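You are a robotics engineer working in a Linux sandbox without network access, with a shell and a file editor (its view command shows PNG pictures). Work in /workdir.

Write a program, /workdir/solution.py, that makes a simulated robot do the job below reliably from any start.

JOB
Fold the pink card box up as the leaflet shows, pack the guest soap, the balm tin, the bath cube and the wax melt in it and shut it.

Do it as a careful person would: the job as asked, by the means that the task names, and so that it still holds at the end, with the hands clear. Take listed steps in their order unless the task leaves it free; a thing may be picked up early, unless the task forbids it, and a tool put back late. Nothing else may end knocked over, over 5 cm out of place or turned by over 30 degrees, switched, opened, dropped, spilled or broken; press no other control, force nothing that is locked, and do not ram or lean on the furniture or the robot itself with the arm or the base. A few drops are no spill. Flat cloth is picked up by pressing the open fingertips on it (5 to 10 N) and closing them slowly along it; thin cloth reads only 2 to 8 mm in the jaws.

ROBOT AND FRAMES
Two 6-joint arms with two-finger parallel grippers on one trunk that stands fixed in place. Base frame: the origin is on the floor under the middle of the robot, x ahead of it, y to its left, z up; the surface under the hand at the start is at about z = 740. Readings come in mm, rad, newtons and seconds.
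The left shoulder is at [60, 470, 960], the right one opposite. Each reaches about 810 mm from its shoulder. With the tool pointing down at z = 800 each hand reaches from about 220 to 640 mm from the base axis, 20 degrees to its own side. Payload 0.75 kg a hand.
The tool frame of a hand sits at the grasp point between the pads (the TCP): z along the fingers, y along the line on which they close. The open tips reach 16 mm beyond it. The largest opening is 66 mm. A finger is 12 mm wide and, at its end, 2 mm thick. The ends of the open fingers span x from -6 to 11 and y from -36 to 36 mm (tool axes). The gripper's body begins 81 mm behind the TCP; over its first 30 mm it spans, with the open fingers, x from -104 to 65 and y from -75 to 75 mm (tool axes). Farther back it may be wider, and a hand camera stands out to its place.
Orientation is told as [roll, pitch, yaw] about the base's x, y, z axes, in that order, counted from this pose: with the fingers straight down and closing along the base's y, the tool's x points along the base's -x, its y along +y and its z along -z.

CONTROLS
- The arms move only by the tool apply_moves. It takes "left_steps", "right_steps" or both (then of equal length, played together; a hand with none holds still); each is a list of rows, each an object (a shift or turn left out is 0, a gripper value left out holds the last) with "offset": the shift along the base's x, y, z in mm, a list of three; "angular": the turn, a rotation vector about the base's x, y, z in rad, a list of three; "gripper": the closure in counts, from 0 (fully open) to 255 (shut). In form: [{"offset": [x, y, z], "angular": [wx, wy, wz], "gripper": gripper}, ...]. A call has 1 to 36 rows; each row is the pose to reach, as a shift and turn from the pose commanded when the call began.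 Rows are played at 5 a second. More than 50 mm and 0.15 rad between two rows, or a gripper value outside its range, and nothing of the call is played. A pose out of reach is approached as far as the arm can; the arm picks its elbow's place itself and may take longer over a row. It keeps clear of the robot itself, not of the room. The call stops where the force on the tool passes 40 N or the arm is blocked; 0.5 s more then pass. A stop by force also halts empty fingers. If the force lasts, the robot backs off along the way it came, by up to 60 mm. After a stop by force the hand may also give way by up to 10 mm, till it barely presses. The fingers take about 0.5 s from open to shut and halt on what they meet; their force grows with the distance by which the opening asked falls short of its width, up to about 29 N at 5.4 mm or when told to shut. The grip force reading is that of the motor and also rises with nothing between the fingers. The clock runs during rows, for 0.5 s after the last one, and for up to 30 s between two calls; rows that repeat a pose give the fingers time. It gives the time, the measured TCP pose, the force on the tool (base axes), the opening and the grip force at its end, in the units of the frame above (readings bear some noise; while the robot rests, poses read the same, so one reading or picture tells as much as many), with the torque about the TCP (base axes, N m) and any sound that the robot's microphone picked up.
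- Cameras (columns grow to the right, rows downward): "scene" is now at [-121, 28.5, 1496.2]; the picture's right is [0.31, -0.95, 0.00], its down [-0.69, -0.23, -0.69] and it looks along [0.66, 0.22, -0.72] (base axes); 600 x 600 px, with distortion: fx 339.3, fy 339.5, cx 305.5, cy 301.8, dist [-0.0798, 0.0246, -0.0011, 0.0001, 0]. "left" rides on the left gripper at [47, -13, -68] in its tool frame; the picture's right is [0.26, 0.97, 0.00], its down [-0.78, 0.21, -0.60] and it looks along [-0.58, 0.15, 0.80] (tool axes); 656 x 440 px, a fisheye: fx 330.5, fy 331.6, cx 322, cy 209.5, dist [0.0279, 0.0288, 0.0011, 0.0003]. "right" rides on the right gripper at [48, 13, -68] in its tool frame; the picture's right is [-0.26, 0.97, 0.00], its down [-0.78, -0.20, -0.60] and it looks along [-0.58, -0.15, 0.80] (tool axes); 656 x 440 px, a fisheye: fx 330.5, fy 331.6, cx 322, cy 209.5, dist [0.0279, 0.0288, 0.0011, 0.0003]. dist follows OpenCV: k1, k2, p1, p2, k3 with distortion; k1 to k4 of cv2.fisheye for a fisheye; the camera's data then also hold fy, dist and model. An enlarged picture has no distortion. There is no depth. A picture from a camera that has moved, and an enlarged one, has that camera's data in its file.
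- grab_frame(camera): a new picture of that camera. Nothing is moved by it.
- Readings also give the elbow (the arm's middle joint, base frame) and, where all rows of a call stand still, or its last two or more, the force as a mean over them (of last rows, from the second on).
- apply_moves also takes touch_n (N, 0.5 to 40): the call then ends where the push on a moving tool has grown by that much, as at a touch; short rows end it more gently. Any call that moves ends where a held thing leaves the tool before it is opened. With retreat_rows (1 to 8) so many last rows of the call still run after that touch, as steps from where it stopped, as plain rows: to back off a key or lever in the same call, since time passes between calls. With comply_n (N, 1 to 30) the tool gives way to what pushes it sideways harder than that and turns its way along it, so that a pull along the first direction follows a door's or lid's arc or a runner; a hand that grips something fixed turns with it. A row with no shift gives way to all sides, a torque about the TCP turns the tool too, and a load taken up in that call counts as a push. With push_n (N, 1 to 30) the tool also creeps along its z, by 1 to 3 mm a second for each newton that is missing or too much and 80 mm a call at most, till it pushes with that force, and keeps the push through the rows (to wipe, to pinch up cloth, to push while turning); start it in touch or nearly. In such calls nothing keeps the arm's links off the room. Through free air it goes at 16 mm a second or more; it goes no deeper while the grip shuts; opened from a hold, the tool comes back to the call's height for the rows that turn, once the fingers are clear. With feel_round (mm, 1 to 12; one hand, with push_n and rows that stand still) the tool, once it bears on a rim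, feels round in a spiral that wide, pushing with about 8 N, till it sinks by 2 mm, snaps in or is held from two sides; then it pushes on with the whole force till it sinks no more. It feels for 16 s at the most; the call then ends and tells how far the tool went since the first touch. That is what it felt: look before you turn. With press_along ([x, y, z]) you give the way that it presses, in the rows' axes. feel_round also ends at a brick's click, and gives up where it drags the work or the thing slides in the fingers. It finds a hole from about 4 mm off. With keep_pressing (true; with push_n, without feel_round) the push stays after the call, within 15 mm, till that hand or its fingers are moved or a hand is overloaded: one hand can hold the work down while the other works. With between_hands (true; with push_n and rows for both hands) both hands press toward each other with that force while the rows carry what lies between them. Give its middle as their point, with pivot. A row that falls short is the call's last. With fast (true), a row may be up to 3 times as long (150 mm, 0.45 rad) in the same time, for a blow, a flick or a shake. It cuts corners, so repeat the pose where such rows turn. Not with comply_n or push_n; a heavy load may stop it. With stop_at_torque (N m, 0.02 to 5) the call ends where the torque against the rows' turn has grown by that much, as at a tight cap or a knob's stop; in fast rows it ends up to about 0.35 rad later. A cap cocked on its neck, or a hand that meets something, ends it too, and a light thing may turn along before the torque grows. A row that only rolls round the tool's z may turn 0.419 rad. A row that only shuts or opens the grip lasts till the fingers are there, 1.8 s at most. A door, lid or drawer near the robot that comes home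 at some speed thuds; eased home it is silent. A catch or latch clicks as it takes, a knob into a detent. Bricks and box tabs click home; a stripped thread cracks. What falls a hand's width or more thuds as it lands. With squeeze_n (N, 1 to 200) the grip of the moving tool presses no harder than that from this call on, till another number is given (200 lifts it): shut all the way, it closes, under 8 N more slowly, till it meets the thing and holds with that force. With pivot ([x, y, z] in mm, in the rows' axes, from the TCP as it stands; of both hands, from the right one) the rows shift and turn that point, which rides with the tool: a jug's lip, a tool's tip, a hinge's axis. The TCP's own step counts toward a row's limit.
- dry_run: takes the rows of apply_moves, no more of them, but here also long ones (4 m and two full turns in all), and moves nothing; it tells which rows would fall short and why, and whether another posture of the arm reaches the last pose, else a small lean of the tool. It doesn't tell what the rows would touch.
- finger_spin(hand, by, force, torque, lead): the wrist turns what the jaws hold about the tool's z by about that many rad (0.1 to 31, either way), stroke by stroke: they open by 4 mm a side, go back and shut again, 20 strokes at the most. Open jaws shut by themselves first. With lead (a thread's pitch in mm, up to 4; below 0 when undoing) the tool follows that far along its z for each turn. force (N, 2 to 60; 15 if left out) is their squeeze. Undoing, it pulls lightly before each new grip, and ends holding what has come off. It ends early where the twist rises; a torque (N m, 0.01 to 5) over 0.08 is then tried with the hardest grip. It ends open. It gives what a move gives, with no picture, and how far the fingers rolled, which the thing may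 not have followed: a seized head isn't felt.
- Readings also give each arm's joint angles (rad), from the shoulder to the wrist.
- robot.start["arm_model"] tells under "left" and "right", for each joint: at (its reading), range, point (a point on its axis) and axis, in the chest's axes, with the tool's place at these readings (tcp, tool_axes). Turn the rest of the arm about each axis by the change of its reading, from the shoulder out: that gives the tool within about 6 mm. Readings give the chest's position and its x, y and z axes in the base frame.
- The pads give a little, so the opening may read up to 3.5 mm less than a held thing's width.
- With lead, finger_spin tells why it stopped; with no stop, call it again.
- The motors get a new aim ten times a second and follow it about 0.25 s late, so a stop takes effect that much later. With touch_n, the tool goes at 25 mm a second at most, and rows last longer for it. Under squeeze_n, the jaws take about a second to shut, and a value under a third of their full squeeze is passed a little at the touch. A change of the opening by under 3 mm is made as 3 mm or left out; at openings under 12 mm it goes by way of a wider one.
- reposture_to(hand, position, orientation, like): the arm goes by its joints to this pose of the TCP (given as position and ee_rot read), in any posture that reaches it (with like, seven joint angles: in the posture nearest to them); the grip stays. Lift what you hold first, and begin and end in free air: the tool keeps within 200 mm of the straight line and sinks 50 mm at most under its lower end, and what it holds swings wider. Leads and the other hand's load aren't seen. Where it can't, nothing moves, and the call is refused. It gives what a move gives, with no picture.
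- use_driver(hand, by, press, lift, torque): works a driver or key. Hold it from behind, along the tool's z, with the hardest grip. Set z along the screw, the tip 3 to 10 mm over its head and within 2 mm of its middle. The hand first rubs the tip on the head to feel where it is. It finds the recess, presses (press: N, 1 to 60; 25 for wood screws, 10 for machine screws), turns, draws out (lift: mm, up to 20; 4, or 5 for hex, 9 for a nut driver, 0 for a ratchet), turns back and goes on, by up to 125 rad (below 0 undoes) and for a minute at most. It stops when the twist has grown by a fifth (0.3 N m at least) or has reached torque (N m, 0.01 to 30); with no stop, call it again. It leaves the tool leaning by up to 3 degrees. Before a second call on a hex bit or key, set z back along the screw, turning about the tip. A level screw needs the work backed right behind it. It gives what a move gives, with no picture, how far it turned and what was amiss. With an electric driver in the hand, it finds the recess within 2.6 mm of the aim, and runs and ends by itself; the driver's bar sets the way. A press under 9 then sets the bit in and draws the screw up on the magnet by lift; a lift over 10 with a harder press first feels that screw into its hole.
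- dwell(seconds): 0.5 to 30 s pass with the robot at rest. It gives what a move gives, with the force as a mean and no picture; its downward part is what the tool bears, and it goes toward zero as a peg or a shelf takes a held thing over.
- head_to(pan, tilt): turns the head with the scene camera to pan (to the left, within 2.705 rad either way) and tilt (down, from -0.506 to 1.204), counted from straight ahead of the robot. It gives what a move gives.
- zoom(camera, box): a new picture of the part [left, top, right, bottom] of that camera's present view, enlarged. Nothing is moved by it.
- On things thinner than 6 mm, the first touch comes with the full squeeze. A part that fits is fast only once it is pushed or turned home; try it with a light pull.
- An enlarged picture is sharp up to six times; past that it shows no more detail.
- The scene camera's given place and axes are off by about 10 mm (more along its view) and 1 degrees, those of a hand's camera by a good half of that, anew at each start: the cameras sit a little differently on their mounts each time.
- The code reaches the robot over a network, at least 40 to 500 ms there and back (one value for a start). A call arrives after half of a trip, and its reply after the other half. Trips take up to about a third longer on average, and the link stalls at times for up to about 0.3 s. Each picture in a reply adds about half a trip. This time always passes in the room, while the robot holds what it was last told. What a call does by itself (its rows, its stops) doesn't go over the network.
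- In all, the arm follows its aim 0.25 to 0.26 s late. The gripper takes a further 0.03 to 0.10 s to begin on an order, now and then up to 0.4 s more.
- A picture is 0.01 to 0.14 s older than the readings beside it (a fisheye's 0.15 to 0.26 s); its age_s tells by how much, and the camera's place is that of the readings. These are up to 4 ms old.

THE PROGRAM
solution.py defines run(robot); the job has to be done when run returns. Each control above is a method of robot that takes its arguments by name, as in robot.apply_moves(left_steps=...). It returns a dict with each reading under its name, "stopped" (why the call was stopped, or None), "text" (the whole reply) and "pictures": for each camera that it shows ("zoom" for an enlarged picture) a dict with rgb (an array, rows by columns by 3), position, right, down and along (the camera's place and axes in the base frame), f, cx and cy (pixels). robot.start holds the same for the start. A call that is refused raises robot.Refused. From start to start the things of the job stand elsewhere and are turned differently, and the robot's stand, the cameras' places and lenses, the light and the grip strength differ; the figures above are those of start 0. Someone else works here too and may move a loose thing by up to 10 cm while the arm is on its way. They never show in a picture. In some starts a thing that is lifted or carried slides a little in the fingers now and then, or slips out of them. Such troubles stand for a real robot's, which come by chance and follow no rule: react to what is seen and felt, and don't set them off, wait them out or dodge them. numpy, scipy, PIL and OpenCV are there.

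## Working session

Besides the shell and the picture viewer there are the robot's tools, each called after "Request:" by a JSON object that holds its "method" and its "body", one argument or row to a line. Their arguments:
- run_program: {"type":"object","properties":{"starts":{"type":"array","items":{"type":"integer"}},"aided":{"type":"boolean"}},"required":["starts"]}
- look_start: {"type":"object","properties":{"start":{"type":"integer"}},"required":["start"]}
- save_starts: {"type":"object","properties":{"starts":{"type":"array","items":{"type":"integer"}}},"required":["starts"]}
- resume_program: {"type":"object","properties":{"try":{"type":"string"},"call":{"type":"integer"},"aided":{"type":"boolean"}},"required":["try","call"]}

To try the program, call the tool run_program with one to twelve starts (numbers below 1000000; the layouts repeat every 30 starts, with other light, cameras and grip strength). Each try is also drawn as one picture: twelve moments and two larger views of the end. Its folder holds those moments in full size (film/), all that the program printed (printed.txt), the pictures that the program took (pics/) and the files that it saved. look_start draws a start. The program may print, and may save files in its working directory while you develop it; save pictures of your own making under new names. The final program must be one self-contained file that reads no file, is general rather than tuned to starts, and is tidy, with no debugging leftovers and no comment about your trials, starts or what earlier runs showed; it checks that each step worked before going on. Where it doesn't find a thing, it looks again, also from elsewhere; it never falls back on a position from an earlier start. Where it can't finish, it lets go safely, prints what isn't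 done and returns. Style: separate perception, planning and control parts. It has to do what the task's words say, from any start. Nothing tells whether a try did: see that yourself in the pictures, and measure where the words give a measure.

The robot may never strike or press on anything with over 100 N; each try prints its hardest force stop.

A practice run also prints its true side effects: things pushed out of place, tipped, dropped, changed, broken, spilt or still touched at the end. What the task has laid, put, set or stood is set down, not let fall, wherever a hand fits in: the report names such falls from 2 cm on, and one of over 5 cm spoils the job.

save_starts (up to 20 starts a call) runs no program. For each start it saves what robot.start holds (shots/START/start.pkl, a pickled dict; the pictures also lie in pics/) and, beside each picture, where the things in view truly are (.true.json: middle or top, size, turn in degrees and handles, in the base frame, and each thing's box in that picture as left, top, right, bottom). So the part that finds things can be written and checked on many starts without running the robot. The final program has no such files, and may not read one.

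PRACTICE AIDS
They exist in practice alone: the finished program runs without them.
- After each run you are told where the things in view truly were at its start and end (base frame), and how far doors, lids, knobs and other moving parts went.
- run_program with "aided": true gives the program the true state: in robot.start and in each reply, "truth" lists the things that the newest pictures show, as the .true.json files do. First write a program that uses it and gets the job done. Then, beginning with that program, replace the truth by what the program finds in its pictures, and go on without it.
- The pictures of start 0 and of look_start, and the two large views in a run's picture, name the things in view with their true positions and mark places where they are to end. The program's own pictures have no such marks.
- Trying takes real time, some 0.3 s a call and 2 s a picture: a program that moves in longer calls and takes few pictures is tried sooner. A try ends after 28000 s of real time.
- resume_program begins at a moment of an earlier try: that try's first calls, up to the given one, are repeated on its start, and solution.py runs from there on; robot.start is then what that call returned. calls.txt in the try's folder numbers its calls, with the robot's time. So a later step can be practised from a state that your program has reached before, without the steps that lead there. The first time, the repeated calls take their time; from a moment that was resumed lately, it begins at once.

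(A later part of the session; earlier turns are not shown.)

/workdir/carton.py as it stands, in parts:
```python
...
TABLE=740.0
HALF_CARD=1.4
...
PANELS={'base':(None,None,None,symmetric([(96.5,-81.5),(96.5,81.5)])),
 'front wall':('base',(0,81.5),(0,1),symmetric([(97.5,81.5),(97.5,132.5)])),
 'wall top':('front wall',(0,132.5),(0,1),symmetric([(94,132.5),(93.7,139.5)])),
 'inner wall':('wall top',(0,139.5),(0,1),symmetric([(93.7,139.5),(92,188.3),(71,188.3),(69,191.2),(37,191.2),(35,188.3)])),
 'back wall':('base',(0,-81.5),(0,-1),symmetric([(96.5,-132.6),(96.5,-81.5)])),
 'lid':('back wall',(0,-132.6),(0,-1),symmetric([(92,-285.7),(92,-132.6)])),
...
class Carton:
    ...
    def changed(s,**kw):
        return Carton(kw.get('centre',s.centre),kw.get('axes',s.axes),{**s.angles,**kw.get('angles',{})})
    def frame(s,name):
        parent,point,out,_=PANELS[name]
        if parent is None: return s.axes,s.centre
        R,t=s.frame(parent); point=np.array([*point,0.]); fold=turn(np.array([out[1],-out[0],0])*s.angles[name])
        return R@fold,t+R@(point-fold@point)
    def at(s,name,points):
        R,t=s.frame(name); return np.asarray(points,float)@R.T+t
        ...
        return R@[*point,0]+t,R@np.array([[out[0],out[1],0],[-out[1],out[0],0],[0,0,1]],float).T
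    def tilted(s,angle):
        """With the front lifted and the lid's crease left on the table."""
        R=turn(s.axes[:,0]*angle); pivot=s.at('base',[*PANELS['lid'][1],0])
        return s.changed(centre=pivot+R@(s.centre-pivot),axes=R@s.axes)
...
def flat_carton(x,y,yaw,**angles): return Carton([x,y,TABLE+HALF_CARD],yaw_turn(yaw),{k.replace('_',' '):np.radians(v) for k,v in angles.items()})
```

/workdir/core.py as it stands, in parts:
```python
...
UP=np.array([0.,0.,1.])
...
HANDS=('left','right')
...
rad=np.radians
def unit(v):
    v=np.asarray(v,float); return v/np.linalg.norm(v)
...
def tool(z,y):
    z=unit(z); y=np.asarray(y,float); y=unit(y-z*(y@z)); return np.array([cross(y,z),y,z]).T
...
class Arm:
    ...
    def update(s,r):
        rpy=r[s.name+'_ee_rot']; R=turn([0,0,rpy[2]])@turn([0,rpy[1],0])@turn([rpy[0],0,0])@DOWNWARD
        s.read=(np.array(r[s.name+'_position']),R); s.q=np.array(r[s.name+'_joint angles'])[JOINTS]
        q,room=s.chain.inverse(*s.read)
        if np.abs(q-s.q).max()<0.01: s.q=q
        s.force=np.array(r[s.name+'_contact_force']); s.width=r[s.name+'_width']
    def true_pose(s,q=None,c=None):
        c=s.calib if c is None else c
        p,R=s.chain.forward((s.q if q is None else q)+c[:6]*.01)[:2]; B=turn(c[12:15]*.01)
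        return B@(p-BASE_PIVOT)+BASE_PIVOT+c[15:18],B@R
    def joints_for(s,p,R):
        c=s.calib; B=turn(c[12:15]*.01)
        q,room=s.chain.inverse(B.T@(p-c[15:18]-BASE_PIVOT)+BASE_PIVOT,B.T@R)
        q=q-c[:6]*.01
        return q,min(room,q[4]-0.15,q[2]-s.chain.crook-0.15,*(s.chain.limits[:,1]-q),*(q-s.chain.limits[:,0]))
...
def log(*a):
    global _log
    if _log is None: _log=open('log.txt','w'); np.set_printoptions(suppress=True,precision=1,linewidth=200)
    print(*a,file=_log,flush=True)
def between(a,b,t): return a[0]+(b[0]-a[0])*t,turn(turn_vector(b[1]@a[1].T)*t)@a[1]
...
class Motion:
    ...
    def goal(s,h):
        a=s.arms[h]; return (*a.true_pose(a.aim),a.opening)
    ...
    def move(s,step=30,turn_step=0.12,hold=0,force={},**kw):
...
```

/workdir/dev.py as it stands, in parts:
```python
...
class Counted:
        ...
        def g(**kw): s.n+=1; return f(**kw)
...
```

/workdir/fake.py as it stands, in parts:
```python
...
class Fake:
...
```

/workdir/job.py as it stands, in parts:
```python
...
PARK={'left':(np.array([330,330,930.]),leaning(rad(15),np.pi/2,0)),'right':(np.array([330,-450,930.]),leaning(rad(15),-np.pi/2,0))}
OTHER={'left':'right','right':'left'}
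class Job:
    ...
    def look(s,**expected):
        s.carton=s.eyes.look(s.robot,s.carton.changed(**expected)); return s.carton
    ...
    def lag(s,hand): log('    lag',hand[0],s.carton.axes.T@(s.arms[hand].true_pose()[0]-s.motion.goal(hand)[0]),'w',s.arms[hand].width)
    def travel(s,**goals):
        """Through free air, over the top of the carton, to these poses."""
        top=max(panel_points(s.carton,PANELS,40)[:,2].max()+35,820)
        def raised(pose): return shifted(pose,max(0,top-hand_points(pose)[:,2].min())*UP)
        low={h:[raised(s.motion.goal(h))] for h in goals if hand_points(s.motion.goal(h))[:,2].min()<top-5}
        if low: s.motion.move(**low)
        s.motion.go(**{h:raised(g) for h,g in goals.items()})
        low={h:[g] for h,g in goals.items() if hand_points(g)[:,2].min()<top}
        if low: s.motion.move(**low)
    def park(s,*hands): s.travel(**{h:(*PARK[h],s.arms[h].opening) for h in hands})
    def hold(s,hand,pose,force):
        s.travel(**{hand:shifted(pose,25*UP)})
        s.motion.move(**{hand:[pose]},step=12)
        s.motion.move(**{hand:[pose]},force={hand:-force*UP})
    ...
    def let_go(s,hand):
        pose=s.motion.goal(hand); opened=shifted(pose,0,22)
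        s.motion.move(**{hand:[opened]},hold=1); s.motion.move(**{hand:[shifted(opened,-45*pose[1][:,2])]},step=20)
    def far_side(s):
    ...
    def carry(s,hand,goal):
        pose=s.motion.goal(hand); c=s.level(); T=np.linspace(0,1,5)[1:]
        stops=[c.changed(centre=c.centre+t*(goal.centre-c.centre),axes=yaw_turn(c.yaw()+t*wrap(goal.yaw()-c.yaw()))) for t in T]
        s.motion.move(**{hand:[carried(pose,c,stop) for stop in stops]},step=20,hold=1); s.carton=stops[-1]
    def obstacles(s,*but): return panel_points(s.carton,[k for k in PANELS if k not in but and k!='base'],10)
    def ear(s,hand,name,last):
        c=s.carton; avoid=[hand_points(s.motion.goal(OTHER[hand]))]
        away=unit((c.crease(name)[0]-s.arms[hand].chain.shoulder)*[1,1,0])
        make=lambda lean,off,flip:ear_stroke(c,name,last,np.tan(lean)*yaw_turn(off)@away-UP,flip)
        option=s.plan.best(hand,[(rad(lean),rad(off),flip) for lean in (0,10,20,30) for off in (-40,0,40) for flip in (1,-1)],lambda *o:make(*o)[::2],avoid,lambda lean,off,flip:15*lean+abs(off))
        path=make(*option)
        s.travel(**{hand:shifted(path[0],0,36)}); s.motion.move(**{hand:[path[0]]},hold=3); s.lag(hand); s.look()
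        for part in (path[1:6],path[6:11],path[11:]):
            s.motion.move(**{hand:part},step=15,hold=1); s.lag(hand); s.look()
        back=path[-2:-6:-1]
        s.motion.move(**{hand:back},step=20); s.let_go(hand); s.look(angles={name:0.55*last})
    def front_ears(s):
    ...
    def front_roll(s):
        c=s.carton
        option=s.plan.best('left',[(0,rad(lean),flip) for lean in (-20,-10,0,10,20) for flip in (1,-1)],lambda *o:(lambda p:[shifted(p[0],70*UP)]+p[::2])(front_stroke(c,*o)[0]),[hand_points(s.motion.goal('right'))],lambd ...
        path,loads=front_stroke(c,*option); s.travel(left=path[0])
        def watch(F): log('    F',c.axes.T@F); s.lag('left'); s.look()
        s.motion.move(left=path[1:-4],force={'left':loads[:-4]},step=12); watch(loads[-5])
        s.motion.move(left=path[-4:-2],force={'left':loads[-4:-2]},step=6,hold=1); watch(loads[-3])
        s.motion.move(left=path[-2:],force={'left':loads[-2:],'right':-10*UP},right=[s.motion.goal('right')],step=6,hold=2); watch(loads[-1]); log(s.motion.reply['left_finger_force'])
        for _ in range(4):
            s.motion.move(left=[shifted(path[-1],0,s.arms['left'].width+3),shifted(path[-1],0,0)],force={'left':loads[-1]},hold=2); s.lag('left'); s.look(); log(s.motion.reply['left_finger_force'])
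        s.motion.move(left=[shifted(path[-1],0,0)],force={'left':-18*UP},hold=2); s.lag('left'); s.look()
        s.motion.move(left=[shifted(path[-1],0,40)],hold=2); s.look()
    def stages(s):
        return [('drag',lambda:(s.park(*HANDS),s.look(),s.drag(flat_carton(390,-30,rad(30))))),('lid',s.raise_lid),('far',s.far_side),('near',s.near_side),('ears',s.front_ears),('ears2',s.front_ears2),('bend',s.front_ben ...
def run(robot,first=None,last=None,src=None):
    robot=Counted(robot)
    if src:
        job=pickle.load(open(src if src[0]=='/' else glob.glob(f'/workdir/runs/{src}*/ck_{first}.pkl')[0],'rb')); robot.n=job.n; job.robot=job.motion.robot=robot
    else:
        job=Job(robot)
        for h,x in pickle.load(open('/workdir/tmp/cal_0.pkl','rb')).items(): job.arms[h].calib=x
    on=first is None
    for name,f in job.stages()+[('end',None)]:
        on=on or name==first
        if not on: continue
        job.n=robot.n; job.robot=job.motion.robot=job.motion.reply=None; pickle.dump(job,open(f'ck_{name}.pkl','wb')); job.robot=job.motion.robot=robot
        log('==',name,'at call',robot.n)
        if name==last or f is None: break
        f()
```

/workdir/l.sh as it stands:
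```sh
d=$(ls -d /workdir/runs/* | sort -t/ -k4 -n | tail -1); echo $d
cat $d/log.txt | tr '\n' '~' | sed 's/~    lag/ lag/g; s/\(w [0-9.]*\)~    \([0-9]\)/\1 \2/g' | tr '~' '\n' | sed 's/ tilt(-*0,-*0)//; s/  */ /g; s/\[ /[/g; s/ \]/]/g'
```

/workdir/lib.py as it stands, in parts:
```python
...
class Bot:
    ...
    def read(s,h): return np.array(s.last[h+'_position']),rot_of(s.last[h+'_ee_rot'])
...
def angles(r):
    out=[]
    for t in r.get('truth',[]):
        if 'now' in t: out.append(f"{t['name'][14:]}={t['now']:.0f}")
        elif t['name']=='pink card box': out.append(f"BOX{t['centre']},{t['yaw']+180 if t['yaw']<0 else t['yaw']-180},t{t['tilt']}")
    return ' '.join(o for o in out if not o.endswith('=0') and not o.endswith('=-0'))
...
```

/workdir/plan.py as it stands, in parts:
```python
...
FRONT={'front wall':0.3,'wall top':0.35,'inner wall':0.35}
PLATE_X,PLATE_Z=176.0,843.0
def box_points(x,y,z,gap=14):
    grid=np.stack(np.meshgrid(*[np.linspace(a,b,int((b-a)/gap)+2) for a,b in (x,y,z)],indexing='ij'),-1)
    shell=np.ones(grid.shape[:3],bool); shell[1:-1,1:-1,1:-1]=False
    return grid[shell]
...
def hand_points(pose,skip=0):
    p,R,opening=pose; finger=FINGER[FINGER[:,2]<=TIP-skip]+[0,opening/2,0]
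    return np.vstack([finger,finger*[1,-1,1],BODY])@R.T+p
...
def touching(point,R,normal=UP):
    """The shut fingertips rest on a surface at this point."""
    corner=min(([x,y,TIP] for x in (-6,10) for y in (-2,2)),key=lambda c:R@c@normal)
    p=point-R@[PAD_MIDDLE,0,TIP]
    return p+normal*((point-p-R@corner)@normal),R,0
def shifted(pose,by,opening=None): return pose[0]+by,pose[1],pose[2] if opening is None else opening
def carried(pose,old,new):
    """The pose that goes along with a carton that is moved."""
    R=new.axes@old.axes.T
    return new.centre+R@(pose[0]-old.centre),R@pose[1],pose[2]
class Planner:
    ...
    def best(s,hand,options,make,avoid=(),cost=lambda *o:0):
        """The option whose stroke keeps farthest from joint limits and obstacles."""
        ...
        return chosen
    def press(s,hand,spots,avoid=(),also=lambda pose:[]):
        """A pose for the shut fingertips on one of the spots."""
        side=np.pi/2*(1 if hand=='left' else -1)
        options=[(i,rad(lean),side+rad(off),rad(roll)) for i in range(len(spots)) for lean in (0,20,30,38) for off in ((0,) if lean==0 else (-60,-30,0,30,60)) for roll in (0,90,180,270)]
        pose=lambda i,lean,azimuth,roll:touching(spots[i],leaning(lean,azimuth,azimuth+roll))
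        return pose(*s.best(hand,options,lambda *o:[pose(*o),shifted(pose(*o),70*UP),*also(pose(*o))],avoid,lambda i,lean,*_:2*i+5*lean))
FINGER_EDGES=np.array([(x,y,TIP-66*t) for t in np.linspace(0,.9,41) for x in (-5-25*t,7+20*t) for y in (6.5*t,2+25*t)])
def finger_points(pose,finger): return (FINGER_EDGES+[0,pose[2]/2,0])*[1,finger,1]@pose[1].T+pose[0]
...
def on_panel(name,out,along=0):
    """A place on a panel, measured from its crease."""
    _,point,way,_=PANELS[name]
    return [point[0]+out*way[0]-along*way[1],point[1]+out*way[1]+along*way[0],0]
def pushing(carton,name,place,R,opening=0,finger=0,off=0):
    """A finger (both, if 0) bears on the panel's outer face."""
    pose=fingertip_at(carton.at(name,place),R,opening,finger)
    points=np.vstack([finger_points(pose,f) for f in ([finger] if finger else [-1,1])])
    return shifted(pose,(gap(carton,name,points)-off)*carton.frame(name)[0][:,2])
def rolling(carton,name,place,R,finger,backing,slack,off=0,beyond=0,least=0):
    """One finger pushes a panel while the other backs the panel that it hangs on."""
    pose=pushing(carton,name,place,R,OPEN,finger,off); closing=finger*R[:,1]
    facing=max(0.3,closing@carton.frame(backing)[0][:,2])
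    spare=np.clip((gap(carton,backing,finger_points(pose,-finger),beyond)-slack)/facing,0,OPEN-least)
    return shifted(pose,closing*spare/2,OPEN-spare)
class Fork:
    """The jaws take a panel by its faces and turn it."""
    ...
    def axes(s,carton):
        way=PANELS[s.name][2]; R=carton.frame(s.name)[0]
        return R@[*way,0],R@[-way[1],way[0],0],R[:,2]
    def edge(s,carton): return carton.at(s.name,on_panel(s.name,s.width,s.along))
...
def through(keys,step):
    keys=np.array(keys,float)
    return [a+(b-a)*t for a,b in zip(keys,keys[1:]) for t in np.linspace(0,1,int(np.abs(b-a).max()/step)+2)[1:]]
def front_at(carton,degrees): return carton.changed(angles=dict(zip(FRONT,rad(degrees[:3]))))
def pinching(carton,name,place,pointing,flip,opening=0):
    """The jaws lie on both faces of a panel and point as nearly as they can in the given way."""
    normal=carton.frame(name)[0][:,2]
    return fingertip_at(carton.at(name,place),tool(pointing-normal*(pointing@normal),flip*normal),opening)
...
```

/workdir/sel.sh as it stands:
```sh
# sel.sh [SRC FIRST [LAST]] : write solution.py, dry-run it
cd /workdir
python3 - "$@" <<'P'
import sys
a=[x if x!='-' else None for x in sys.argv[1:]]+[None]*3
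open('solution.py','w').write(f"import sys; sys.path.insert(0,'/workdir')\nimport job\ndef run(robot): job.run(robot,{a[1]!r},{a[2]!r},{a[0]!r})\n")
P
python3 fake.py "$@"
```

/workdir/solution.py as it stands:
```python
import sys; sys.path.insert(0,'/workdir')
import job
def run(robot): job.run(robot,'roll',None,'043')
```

```bash
cd /workdir
python3 - <<'P'
s=open('plan.py').read()
s=s.replace("for x in (-5-25*t,7+20*t) for y in (6.5*t,2+25*t)])","for x in np.linspace(-5-25*t,7+20*t,9) for y in (6.5*t,2+25*t)])")
s+='''def bent_to(carton,names,degrees): return carton.changed(angles=dict(zip(names,rad(degrees[:len(names)]))))
BACK=('back wall','lid','flap')
def degrees_of(carton,names): return tuple(np.degrees([carton.angles[k] for k in names]))
def wing_stroke(carton,name,last,lean,flip):
    """The jaws take a wing by its upper end and turn it."""
    sign=PANELS[name][2][0]; first=carton.angles[name]
    bent=[carton.changed(angles={name:a}) for a in np.linspace(first,last,int((last-first)/rad(12))+2)]
    return [pinching(b,name,[sign*118,-244.6,0],b.frame(name)[0]@[-sign*np.sin(lean),np.cos(lean),0],flip) for b in bent]
def crimp_stroke(carton,name,lean,flip):
    """One finger lays a wing over on the lid, which the other one backs."""
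    sign=PANELS[name][2][0]; lid=carton.frame('lid')[0]
    keys=[(np.degrees(carton.angles[name]),20,30,0),(100,20,10,7),(120,20,1,8),(140,10,-2,2),(160,-3,-3,0)]
    def pose(state,off=0):
        roll=rad(state[1]); R=tool(lid@[-sign*np.tan(lean),1,0.08],flip*lid@[sign*np.sin(roll),0,np.cos(roll)])
        return rolling(bent_to(carton,[name],state),name,[sign*125,-242,0],R,flip,'lid',state[2],off,45)
    states=through(keys,11)
    return [pose(keys[0],10)]+[pose(state) for state in states],[-sign*state[3]*lid[:,0] for state in states]
def back_stroke(carton,keys,lean,flip):
    """The fingertips push low on the lid. Keys: back wall, lid, slope of the hand, load ahead and load up."""
    def pose(state,off=0):
        slope=rad(state[2]); R=tool(carton.axes@[np.tan(lean),np.cos(slope),-np.sin(slope)],flip*carton.axes@[0,np.sin(slope),np.cos(slope)])
        return pushing(bent_to(carton,BACK[:2],state),'lid',on_panel('lid',30),R,off=off)
    states=through(keys,10)
    return [pose(keys[0],25)]+[pose(state) for state in states],[carton.axes@[0,*state[3:]] for state in states]
'''
open('plan.py','w').write(s)
s=open('job.py').read()
a=s.index("        s.motion.move(left=path[1:-4]"); b=s.index("    def stages")
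s=s[:a]+'''        s.motion.move(left=path[1:-4],force={'left':loads[:-4]},step=12)
        s.motion.move(left=path[-4:-2],force={'left':loads[-4:-2]},step=6,hold=1)
        s.motion.move(left=path[-2:],force={'left':loads[-2:],'right':-10*UP},right=[s.motion.goal('right')],step=6,hold=2); s.lag('left')
        for _ in range(4):
            s.motion.move(left=[shifted(path[-1],0,s.arms['left'].width+3),shifted(path[-1],0,0)],force={'left':loads[-1]},hold=2); s.lag('left')
            if s.arms['left'].width<10.5: break
        s.motion.move(left=[shifted(path[-1],0,36)],hold=1); s.look(angles=front_at(c,(90,90,90)).angles)
    def lock(s):
        c=s.carton; spot=c.at('base',[0,77,54.5]); pose=touching(spot,tool(-UP,c.axes[:,0]))
        s.travel(left=shifted(pose,12*UP))
        for force in (0,15,25):
            s.motion.move(left=[pose],force={'left':-force*UP},step=6,hold=1); s.lag('left'); s.look()
    def station(s):
        c=s.carton; goal=flat_carton(390,0,rad(-10))
        make=lambda lean,flip:pinching(c,'front wall',[0,81.5+22,3.5],c.axes@[np.tan(lean),0,-1],flip)
        pose=make(*s.plan.best('left',[(rad(lean),flip) for lean in (0,-15,15) for flip in (1,-1)],lambda *o:[make(*o),carried(make(*o),c,goal)],cost=lambda lean,flip:10*abs(lean)))
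        s.park('right'); s.travel(left=shifted(pose,0,40)); s.motion.move(left=[pose],hold=2); s.lag('left')
        s.carry('left',goal); s.let_go('left'); s.look()
    def back_ears(s):
        c=s.carton
        s.hold('left',s.plan.press('left',[c.at('base',[0,y,HALF_CARD]) for y in (10,25)],avoid=[s.obstacles(),c.at('base',box_points((-150,150),(-120,-30),(90,200)))]),18)
        for name in ('near back ear','far back ear'): s.ear('right',name,rad(150))
    def pull_back(s):
        c=s.carton
        s.hold('left',s.plan.press('left',[c.at('base',[0,y,HALF_CARD]) for y in (-55,-45)],avoid=[s.obstacles(),c.at('base',box_points((-90,90),(-120,-80),(50,200)))]),22)
        keys=[(0,45,0),(12,58,0),(35,52,0),(58,37,0),(28,28,0)]; loads=[(0,0),(2,6),(0,11),(0,15),(0,0)]
        def make(lean,flip):
            f=Fork('flap',0,0,lean,flip); return [f.pose(bent_to(c,BACK,k)) for k in keys]
        lean,flip=s.plan.best('right',[(rad(lean),flip) for lean in (-30,-15,0,15,30) for flip in (1,-1)],make,[hand_points(s.motion.goal('left'))],lambda lean,flip:10*abs(lean))
        f=Fork('flap',0,0,lean,flip); start=bent_to(c,BACK,keys[0]); closed=f.pose(start)
        ready=shifted(f.pose(start,None,OPEN,across=OPEN/2-4),f.edge(c)-f.edge(start)); back=-closed[1][:,2]
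        s.travel(right=shifted(ready,45*unit(back*[1,1,0])))
        s.motion.move(right=[ready],step=15); s.look()
        s.motion.move(right=[between(ready,closed,t)+(OPEN*(1-t),) for t in np.linspace(0,1,9)[1:]],hold=1); s.lag('right'); s.look()
        s.regrip('right')
        for i in range(4):
            states=through([keys[j]+loads[j] for j in (i,i+1)],10)
            s.motion.move(right=[f.pose(bent_to(c,BACK,k)) for k in states],force={'right':[c.axes@[0,*k[3:]] for k in states]},step=20); s.lag('right'); s.look(angles=bent_to(c,BACK,states[-1]).angles)
        s.let_go('right'); s.look()
    def regrip(s,hand):
        pose=s.motion.goal(hand)
        for _ in range(3):
            if s.arms[hand].width<5: break
            s.motion.move(**{hand:[shifted(pose,0,s.arms[hand].width+3),pose]},hold=1); s.lag(hand)
    def push_back(s):
        c=s.carton; b,l=degrees_of(c,BACK[:2]); keys=[(b,l,25,0,0),(b+15,l+5,28,4,3),(65,l+10,35,7,2),(90,l+12,45,7,-2)]
        option=s.plan.best('right',[(rad(lean),flip) for lean in (-30,-15,0,15,30) for flip in (1,-1)],lambda *o:back_stroke(c,keys,*o)[0][::2],[hand_points(s.motion.goal('left'))],lambda lean,flip:10*abs(lean))
        path,loads=back_stroke(c,keys,*option); out=shifted(path[0],-70*c.axes[:,1])
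        s.travel(right=out); s.motion.move(right=[path[0]]); s.look()
        s.motion.move(right=path[1:],force={'right':loads},step=12,hold=1); s.lag('right'); s.look()
        s.motion.move(right=path[-2:2:-1]+[out],step=20); s.look(angles=bent_to(c,BACK,(46,32,0)).angles)
    def wing(s,name):
        c=s.carton; avoid=[hand_points(s.motion.goal('left'))]
        option=s.plan.best('right',[(rad(lean),flip) for lean in (25,35) for flip in (1,-1)],lambda *o:wing_stroke(c,name,rad(125),*o)[::2],avoid,lambda lean,flip:-5*lean)
        path=wing_stroke(c,name,rad(125),*option)
        s.travel(right=shifted(path[0],-45*path[0][1][:,2],44)); s.motion.move(right=[shifted(path[0],0,44)],step=15); s.motion.move(right=[path[0]],hold=2); s.regrip('right'); s.lag('right'); s.look()
        s.motion.move(right=path[1:],step=15,hold=1); s.lag('right'); s.look()
        s.motion.move(right=path[-2:len(path)//2-1:-1],step=20); s.let_go('right'); c=s.look(angles={name:rad(60)})
        option=s.plan.best('right',[(rad(lean),flip) for lean in (-15,0,15) for flip in (1,-1)],lambda *o:crimp_stroke(c,name,*o)[0][::2],avoid,lambda lean,flip:10*abs(lean))
        path,loads=crimp_stroke(c,name,*option)
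        s.travel(right=shifted(path[0],-45*path[0][1][:,2])); s.motion.move(right=[path[0]],step=15)
        for part in (slice(0,-4),slice(-4,-2),slice(-2,None)):
            s.motion.move(right=path[1:][part],force={'right':loads[part]},step=10,hold=1); s.lag('right'); s.look()
        s.motion.move(right=[shifted(path[-1],0,s.arms['right'].width+3),shifted(path[-1],0,0)],hold=2); s.lag('right'); s.look()
        back=path[-2:2:-1]; s.motion.move(right=back+[shifted(back[-1],-45*back[-1][1][:,2])],step=20); s.look(angles={name:rad(90)})
    def flap(s):
        c=s.carton; b,l=degrees_of(c,BACK[:2]); avoid=[hand_points(s.motion.goal('left'))]
        def make(lay,lean,flip):
            f=Fork('flap',0,0,lean,flip); return [f.pose(bent_to(c,BACK,k)) for k in [(b,l,0)]+through([(b,l,0),(b-.4*lay,l-.6*lay,105),(b-.2*lay,l-.3*lay,55)],12)]
        option=s.plan.best('right',[(lay,rad(lean),flip) for lay in (20,35,50) for lean in (-30,-15,0,15,30) for flip in (1,-1)],lambda *o:make(*o)[::2],avoid,lambda lay,lean,flip:10*abs(lean)+.3*lay)
        path=make(*option)
        s.travel(right=shifted(path[0],-45*path[0][1][:,2],44)); s.motion.move(right=[shifted(path[0],0,44)],step=15); s.motion.move(right=[path[0]],hold=2); s.regrip('right'); s.lag('right')
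        s.motion.move(right=path[1:-5],step=20,hold=1); s.lag('right'); s.look()
        s.motion.move(right=path[-5:],step=20); s.let_go('right'); s.look(angles={'flap':rad(55)})
'''+s[b:]
s=s.replace("('roll',s.front_roll)]","('roll',s.front_roll),('lock',s.lock),('station',s.station),('backears',s.back_ears),('pull',s.pull_back),('push',s.push_back),('wing1',lambda:s.wing('near wing')),('wing2',lambda:s.wing('far wing')),('flap',s.flap)]")
open('job.py','w').write(s)
P
time sh sel.sh 043 roll
```

```text
== roll at call 181
  plan left [0.0, -0.17, 1.0] margin 15
== lock at call 193
== station at call 202
  plan left [0.0, 1.0] margin 30
== backears at call 212
  plan left [0.0, 0.35, 1.57, 0.0] margin 7
  plan right [0.17, 0.0, -1.0] margin 4
  plan right [0.17, 0.7, 1.0] margin 8
== pull at call 246
  plan left [1.0, 0.52, 2.09, 4.71] margin 10
  plan right [0.0, 1.0] margin 30
== push at call 272
  plan right [0.0, 1.0] margin 3
== wing1 at call 281
  plan right [0.44, -1.0] margin 17
  plan right [0.0, 1.0] margin 30
== wing2 at call 310
  plan right [0.44, 1.0] margin -24
  !! room right -0.27 [ 24.4  56.   11.   30.2 123.9  46.1]
fake done
Traceback (most recent call last):
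  File "/workdir/fake.py", line 31, in <module>
    try: job.run(f,a[1],a[2],a[0])
         ~~~~~~~^^^^^^^^^^^^^^^^^^
  File "/workdir/job.py", line 234, in run
    f()
    ~^^
  File "/workdir/job.py", line 219, in <lambda>
    return [('drag',lambda:(s.park(*HANDS),s.look(),s.drag(flat_carton(390,-30,rad(30))))),('lid',s.raise_lid),('far',s.far_side),('near',s.near_side),('ears',s.front_ears),('ears2',s.front_ears2),('bend',s.front_bend),('roll',s.front_roll),('lock',s.lock),('station',s.station),('backears',s.back_ears),('pull',s.pull_back),('push',s.push_back),('wing1',lambda:s.wing('near wing')),('wing2',lambda:s.wing('far wing')),('flap',s.flap)]
                                                                                                                                                                                                                                                                                                                                                                                                               ~~~~~~^^^^^^^^^^^^
  File "/workdir/job.py", line 199, in wing
    s.travel(right=shifted(path[0],-45*path[0][1][:,2],44)); s.motion.move(right=[shifted(path[0],0,44)],step=15); s.motion.move(right=[path[0]],hold=2); s.regrip('right'); s.lag('right'); s.look()
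    ~~~~~~~~^^^^^^^^^^^^^^^^^^^^^^^^^^^^^^^^^^^^^^^^^^^^^^^
  File "/workdir/job.py", line 19, in travel
    s.motion.go(**{h:raised(g) for h,g in goals.items()})
    ~~~~~~~~~~~^^^^^^^^^^^^^^^^^^^^^^^^^^^^^^^^^^^^^^^^^^
  File "/workdir/core.py", line 114, in go
    ends={h:s.joints(h,g) for h,g in goals.items()}
            ~~~~~~~~^^^^^
  File "/workdir/core.py", line 110, in joints
    if room<0: raise Unreachable(h)
               ^^^^^^^^^^^^^^^^^^^^
core.Unreachable: right

real	0m2.867s
user	0m2.778s
sys	0m0.169s
```

```bash
cd /workdir && cat > tmp/s2.py <<'E'
import sys; sys.path.insert(0,'/workdir')
import os; os.chdir('/workdir/tmp')
import core,plan,job,fake,pickle,itertools
from job import *
class NoMotion(Motion):
    def move(s,step=0,turn_step=0,hold=0,force=0,**kw):
        for h in HANDS:
            if h in kw: s.g[h]=kw[h][-1]
        return True
    def go(s,**g): s.g.update(g); return True
    def goal(s,h): return s.g[h]
    def follow(s,hand,path,*a,**k): s.g[hand]=path[-1]; return True
out=[]
def lg(*a):
    if a and a[0]=='  plan': out.append(a[3].split()[1])
plan.log=job.log=core.log=lg
def trial(c,stages):
    f=fake.Fake(0); j=Job(f); j.motion=NoMotion(f); j.motion.g={h:(*PARK[h],0) for h in HANDS}; j.arms=j.motion.arms; j.plan=Planner(j.arms)
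    j.eyes.look=lambda r,c:c; j.carton=c; j.regrip=lambda h:None; res=[]
    for a in j.arms.values(): a.width=2
    S=dict(j.stages())
    for n in stages:
        out.clear(); S[n](); res.append(n[:5]+' '+','.join(out))
    return ' | '.join(res)
if __name__=='__main__':
  for x,y,th in eval(sys.argv[1]):
    c=flat_carton(x,y,rad(th),front_wall=90,wall_top=90,inner_wall=90,near_side=90,far_side=90,near_front_ear=90,far_front_ear=90,near_back_ear=-39,far_back_ear=-39,lid=19)
    print(x,y,th,trial(c,sys.argv[2].split(',')),flush=True)
E
time python3 tmp/s2.py "[(x,y,t) for x in (370,420) for y in (-60,0) for t in (-10,-25)]" backears,pull,push,wing1,wing2,flap;  python3 tmp/s2.py "[(x,y,t) for x in (370,420) for y in (-60,0) for t in (-10,-25)]" pull,wing1,wing2,flap
```

```text
370 -60 -10 backe 7,-1,4 | pull 8,30 | push 3 | wing1 30,30 | wing2 30,30 | flap 30
370 -60 -25 backe 6,0,21 | pull 5,30 | push 3 | wing1 30,30 | wing2 30,30 | flap 30
370 0 -10 backe 7,-1,4 | pull 8,30 | push 3 | wing1 30,30 | wing2 30,30 | flap 30
370 0 -25 backe 6,0,-2 | pull 9,30 | push 3 | wing1 30,30 | wing2 30,30 | flap 30
420 -60 -10 backe 7,17,4 | pull 8,30 | push 3 | wing1 30,30 | wing2 1,30 | flap 30
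420 -60 -25 backe 4,-2,7 | pull 2,30 | push 3 | wing1 30,30 | wing2 30,30 | flap 30
420 0 -10 backe 7,16,6 | pull 8,30 | push 3 | wing1 30,30 | wing2 -51,30 | flap 30
420 0 -25 backe 6,13,25 | pull 9,30 | push 3 | wing1 30,30 | wing2 30,30 | flap 30
370 -60 -10 pull 8,30 | wing1 27,22 | wing2 30,30 | flap 30
370 -60 -25 pull 5,30 | wing1 27,6 | wing2 30,30 | flap 30
370 0 -10 pull 8,30 | wing1 27,21 | wing2 30,30 | flap 30
370 0 -25 pull 9,30 | wing1 27,6 | wing2 30,30 | flap 30
420 -60 -10 pull 8,30 | wing1 26,30 | wing2 30,30 | flap 30
420 -60 -25 pull 2,30 | wing1 30,19 | wing2 30,30 | flap 30
420 0 -10 pull 8,30 | wing1 26,30 | wing2 30,30 | flap 30
420 0 -25 pull 9,30 | wing1 30,19 | wing2 30,30 | flap 30
real	0m6.396s
user	0m6.513s
sys	0m0.076s
```

```bash
cd /workdir && python3 - <<'P'
s=open('carton.py').read()
s=s.replace("    def tilted(s,angle):","""    def distance(s,points):
        \"\"\"From each point to the nearest panel, taken as a rectangle.\"\"\"
        nearest=np.full(len(points),np.inf)
        for name,(*_,outline) in PANELS.items():
            R,t=s.frame(name); local=(points-t)@R
            local[:,:2]-=np.clip(local[:,:2],np.min(outline,0),np.max(outline,0))
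            nearest=np.minimum(nearest,np.einsum('ij,ij->i',local,local))
        return np.sqrt(nearest)-HALF_CARD
    def tilted(s,angle):""")
open('carton.py','w').write(s)
s=open('plan.py').read()
s=s.replace("    def press(s,hand,spots","""    def route(s,hand,start,end,carton,avoid):
        \"\"\"How far to rise before a free move and to come down after it, so that the hand keeps clear.\"\"\"
        arm=s.arms[hand]; tree=cKDTree(np.vstack([s.fixed,avoid])); top,chosen=-np.inf,None
        for lifts in sorted([(a,b) for a in LIFTS for b in LIFTS],key=sum):
            (first,room),(last,more)=(arm.joints_for(pose[0]+lift*UP,pose[1]) for pose,lift in zip((start,end),lifts))
            if any(lift and spare<0.05 for lift,spare in zip(lifts,(room,more))): continue
            T=np.linspace(0,1,int(np.abs(last-first).max()/0.15)+8)
            P=np.stack([hand_points((*arm.true_pose(first+(last-first)*t),max(start[2],end[2])))[::2] for t in T]); flat=P.reshape(-1,3)
            near=np.minimum.reduce([carton.distance(flat),tree.query(flat,distance_upper_bound=40)[0],flat[:,2]-TABLE,np.maximum(flat[:,0]-PLATE_X,flat[:,2]-PLATE_Z)+15])
            wanted=np.minimum(22,8+0.25*np.minimum(*(np.linalg.norm(P-P[i],axis=2) for i in (0,-1))))
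            score=(near-wanted.ravel()).min()
            if score>top: top,chosen=score,lifts
            if top>0: break
        if top<0: log('  !! route',hand,chosen,round(top))
        return chosen
    def press(s,hand,spots""").replace("PLATE_X,PLATE_Z=","LIFTS=(0,30,60,100,150)\nPLATE_X,PLATE_Z=")
open('plan.py','w').write(s)
s=open('job.py').read()
a=s.index("        top=max(panel_points"); b=s.index("    def park")
s=s[:a]+'''        lifts={h:s.plan.route(h,s.motion.goal(h),g,s.carton,hand_points(goals.get(OTHER[h]) or s.motion.goal(OTHER[h]))) for h,g in goals.items()}
        low={h:[shifted(s.motion.goal(h),lifts[h][0]*UP)] for h in goals if lifts[h][0]}
        if low: s.motion.move(**low,step=45)
        s.motion.go(**{h:shifted(g,lifts[h][1]*UP) for h,g in goals.items()})
        low={h:[g] for h,g in goals.items() if lifts[h][1]}
        if low: s.motion.move(**low)
'''+s[b:]
s=s.replace("goal=flat_carton(390,0,rad(-10))","goal=flat_carton(400,0,rad(-22))").replace("s.carry('left',goal); s.let_go('left'); s.look()","s.carry('left',goal); s.look()")
s=s.replace("""        c=s.carton
        s.hold('left',s.plan.press('left',[c.at('base',[0,y,HALF_CARD]) for y in (10,25)],avoid=[s.obstacles(),c.at('base',box_points((-150,150),(-120,-30),(90,200)))]),18)
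        for name in ('near back ear','far back ear'): s.ear('right',name,rad(150))""","""        for name in ('near back ear','far back ear'): s.ear('right',name,rad(150))
        s.let_go('left')""")
s=s.replace("s.motion.move(**{hand:[opened]},hold=1); s.motion.move(**{hand:[shifted(opened,-45*pose[1][:,2])]},step=20)","s.motion.move(**{hand:[opened,opened,shifted(opened,-45*pose[1][:,2])]},step=20)").replace("opened=shifted(pose,0,22)","opened=shifted(pose,0,s.arms[hand].width+20)")
s=s.replace("""        for part in (path[1:6],path[6:11],path[11:]):
            s.motion.move(**{hand:part},step=15,hold=1); s.lag(hand); s.look()
        back=path[-2:-6:-1]
        s.motion.move(**{hand:back},step=20); s.let_go""","""        s.motion.move(**{hand:path[1:]+path[-1:]+path[-2:-6:-1]},step=15); s.let_go""").replace("s.motion.move(**{hand:[path[0]]},hold=3); s.lag(hand); s.look()","s.motion.move(**{hand:[path[0]]},hold=2); s.lag(hand)")
s=s.replace("""        s.travel(**{hand:shifted(path[0],0,36)}); s.motion.move(**{hand:[path[0]]},hold=2)""","""        s.travel(**{hand:shifted(path[0],-42*path[0][1][:,2],36)}); s.motion.move(**{hand:[shifted(path[0],0,36),path[0]]},step=15,hold=2)""")
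s=s.replace("s.travel(left=shifted(pose,0,40)); s.motion.move(left=[pose],hold=2)","s.travel(left=shifted(pose,45*UP,40)); s.motion.move(left=[shifted(pose,0,40),pose],step=15,hold=2)")
s=s.replace("s.motion.move(left=[shifted(path[-1],0,36)],hold=1); s.look(","s.let_go('left'); s.look(")
open('job.py','w').write(s)
P
time sh sel.sh 043 roll
```

```text
== roll at call 181
  plan left [0.0, -0.17, 1.0] margin 15
== lock at call 192
== station at call 200
  plan left [0.0, 1.0] margin 30
  !! route right (30, 0) -1
== backears at call 207
  plan right [0.0, 0.0, -1.0] margin 5
  plan right [0.17, 0.7, 1.0] margin 26
== pull at call 222
  plan left [1.0, 0.52, 1.05, 0.0] margin 9
  !! route left (30, 60) -18
  plan right [0.0, 1.0] margin 30
== push at call 247
  plan right [0.0, 1.0] margin 3
== wing1 at call 255
  plan right [0.44, -1.0] margin 30
  plan right [0.0, 1.0] margin 30
== wing2 at call 284
  plan right [0.44, 1.0] margin 30
  plan right [0.0, 1.0] margin 30
== flap at call 310
  plan right [35.0, -0.26, 1.0] margin 30
== end at call 323
fake done
real	0m4.587s
user	0m4.670s
sys	0m0.091s
```

```bash
cd /workdir && sed -i "s/        s.let_go('left')\n    def pull_back/X/" job.py && python3 - <<'P'
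s=open('/workdir/job.py').read()
s=s.replace("""        s.let_go('left')
    def pull_back""","""        s.let_go('left'); s.park('right')
    def pull_back""")
open('/workdir/job.py','w').write(s)
P
sh sel.sh 043 roll | grep -E '!!|end|done'
```

```text
  !! route right (30, 0) -1
== end at call 323
fake done
```

Request:
{"method": "resume_program", "body": {
  "try": "043_start0",
  "call": 181,
  "aided": true
}}

```text
start 0: the program crashed; ended at 359 s after 20 calls; force stops 0; side effects: none; picture: runs/050_start0/film.png
truly, at the start (base frame, mm): pink card box middle [493.0, -20.0, 741.0], turned -171.0 degrees; guest soap middle [393.0, 302.0, 757.0], turned -89.0 degrees; pink card box inside top [493.0, -22.0, 743.0], turned -171.0 degrees; balm tin middle [460.0, 276.0, 755.0], turned -93.0 degrees; bath cube middle [528.0, 303.0, 758.0], turned -100.0 degrees; wax melt middle [594.0, 279.0, 755.0], turned -87.0 degrees; pink card box right side middle [372.0, -40.0, 741.0], turned to 0.0 degrees (shut 90.0, open 0.0); pink card box right front ear middle [355.0, 67.0, 741.0], turned to -0.0 degrees (shut 90.0, open 0.0); pink card box right back ear middle [390.0, -145.0, 741.0], turned to 0.0 degrees (shut 90.0, open 0.0); pink card box front wall middle [476.0, 86.0, 741.0], turned to -0.0 degrees (shut 90.0, open 0.0); pink card box back wall middle [510.0, -126.0, 741.0], turned to -0.0 degrees (shut 90.0, open 0.0); pink card box wall top middle [471.0, 114.0, 741.0], turned to -0.0 degrees (shut 90.0, open 0.0); treat tray middle [492.0, 281.0, 745.0], turned -93.0 degrees; pink card box inner wall middle [467.0, 142.0, 741.0], turned to -0.0 degrees (shut 90.0, open 0.0); pink card box right lid wing middle [417.0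, -248.0, 741.0], turned to 0.0 degrees (shut 90.0, open 0.0); pink card box lid middle [527.0, -227.0, 741.0], turned to 0.0 degrees (shut 90.0, open 0.0)
truly, at the end (base frame, mm): pink card box middle [400.0, -27.0, 742.0], turned -147.0 degrees; guest soap middle [393.0, 302.0, 757.0], turned -89.0 degrees; pink card box inside top [401.0, -29.0, 744.0], turned -147.0 degrees; balm tin middle [460.0, 276.0, 755.0], turned -93.0 degrees; bath cube middle [528.0, 303.0, 758.0], turned -100.0 degrees; wax melt middle [594.0, 279.0, 755.0], turned -87.0 degrees; pink card box inner wall middle [348.0, 51.0, 794.0], turned to 60.7 degrees (shut 90.0, open 0.0); pink card box wall top middle [335.0, 70.0, 781.0], turned to 51.6 degrees (shut 90.0, open 0.0); pink card box front wall middle [345.0, 56.0, 760.0], turned to 45.3 degrees (shut 90.0, open 0.0); pink card box left front ear middle [411.0, 76.0, 767.0], turned to 87.7 degrees (shut 90.0, open 0.0); pink card box right front ear middle [300.0, 2.0, 767.0], turned to 87.7 degrees (shut 90.0, open 0.0); pink card box left side middle [480.0, 26.0, 768.0], turned to 90.9 degrees (shut 90.0, open 0.0); pink card box right side middle [319.0, -80.0, 768.0], turned to 90.9 degrees (shut 90.0, open 0.0); pink card box right lid wing middle [422.0, -263.0, 766.0], turned to 0.1 degrees (shut 90.0, open 0.0); pink card box back wall middle [459.0, -117.0, 742.0], turned to -1.8 degrees (shut 90.0, open 0.0); pink card box left back ear middle [550.0, -48.0, 769.0], turned to -39.7 degrees (shut 90.0, open 0.0)
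truly, parts that move: pink card box right side turns from 90 (shut) to 0 (open) degrees: 0 at the start, 0 to 90.9 on the way, 90.9 at the end; pink card box right front ear turns from 90 (shut) to 0 (open) degrees: -0 at the start, -0 to 90 on the way, 87.7 at the end; pink card box right back ear turns from 90 (shut) to 0 (open) degrees: 0 at the start, -39.2 to 0 on the way, -39.2 at the end; pink card box front wall turns from 90 (shut) to 0 (open) degrees: -0 at the start, -0 to 90.5 on the way, 45.3 at the end; pink card box back wall turns from 90 (shut) to 0 (open) degrees: -0 at the start, -1.8 to 0.7 on the way, -1.8 at the end; pink card box wall top turns from 90 (shut) to 0 (open) degrees: -0 at the start, -0 to 97 on the way, 51.6 at the end; pink card box inner wall turns from 90 (shut) to 0 (open) degrees: -0 at the start, -0 to 111.6 on the way, 60.7 at the end; pink card box right lid wing turns from 90 (shut) to 0 (open) degrees: 0 at the start, 0 to 0.1 on the way, 0.1 at the end
Traceback (most recent call last):
  File "solution.py", line 3, in run
    def run(robot): job.run(robot,'roll',None,'043')
                    ~~~~~~~^^^^^^^^^^^^^^^^^^^^^^^^^
  File "/workdir/job.py", line 229, in run
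    f()
    ~^^
  File "/workdir/job.py", line 156, in station
    s.park('right'); s.travel(left=shifted(pose,45*UP,40)); s.motion.move(left=[shifted(pose,0,40),pose],step=15,hold=2); s.lag('left')
                     ~~~~~~~~^^^^^^^^^^^^^^^^^^^^^^^^^^^^^
  File "/workdir/job.py", line 20, in travel
    if low: s.motion.move(**low)
            ~~~~~~~~~~~~~^^^^^^^
  File "/workdir/core.py", line 129, in move
    track[h]+=[(s.joints(h,between(prev[h],W[h],t)),prev[h][2]+(W[h][2]-prev[h][2])*t,before+(load-before)*t) for t in np.arange(1,k+1)/k]; prev[h]=W[h]
                ~~~~~~~~^^^^^^^^^^^^^^^^^^^^^^^^^^^
  File "/workdir/core.py", line 110, in joints
    if room<0: raise Unreachable(h)
               ^^^^^^^^^^^^^^^^^^^^
core.Unreachable: left
```

```bash
cd /workdir; sh l.sh
```

```text
/workdir/runs/050_start0
== roll at call 181
 plan left [0.0, -0.17, 1.0] margin 15 lag l [0.8 3.1 -2.2] w 10.0 lag l [0.9 3.4 -0.3] w 9.6 189 (400,-28,0) th33.5 fw=62 wt=55 iw=63 fs=90 ffe=88 ns=90 nfe=88
== lock at call 189 lag l [0.3 -1.8 2.7] w 0.0 193 (400,-28,0) th33.5 fw=49 wt=54 iw=64 ffe=87 nfe=87 lag l [0.5 -0.5 -1.1] w 0.0 195 (400,-28,0) th33.5 tilt(0,0) fw=48 wt=56 iw=67 lag l [0.6 -0.4 -1.2] w 0.0 197 (400,-28,0) th33.5 tilt(0,0) wt=54 iw=68
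== station at call 197
 plan left [-0.26, 1.0] margin 15
 !! route right (30, 0) -1
 !! room left 0.08 [43.9 18.8 111.3 69.7 30.6 -170.3]
 !! room left -0.06 [43.9 22. 112.3 76.8 29.3 -178.5]
```

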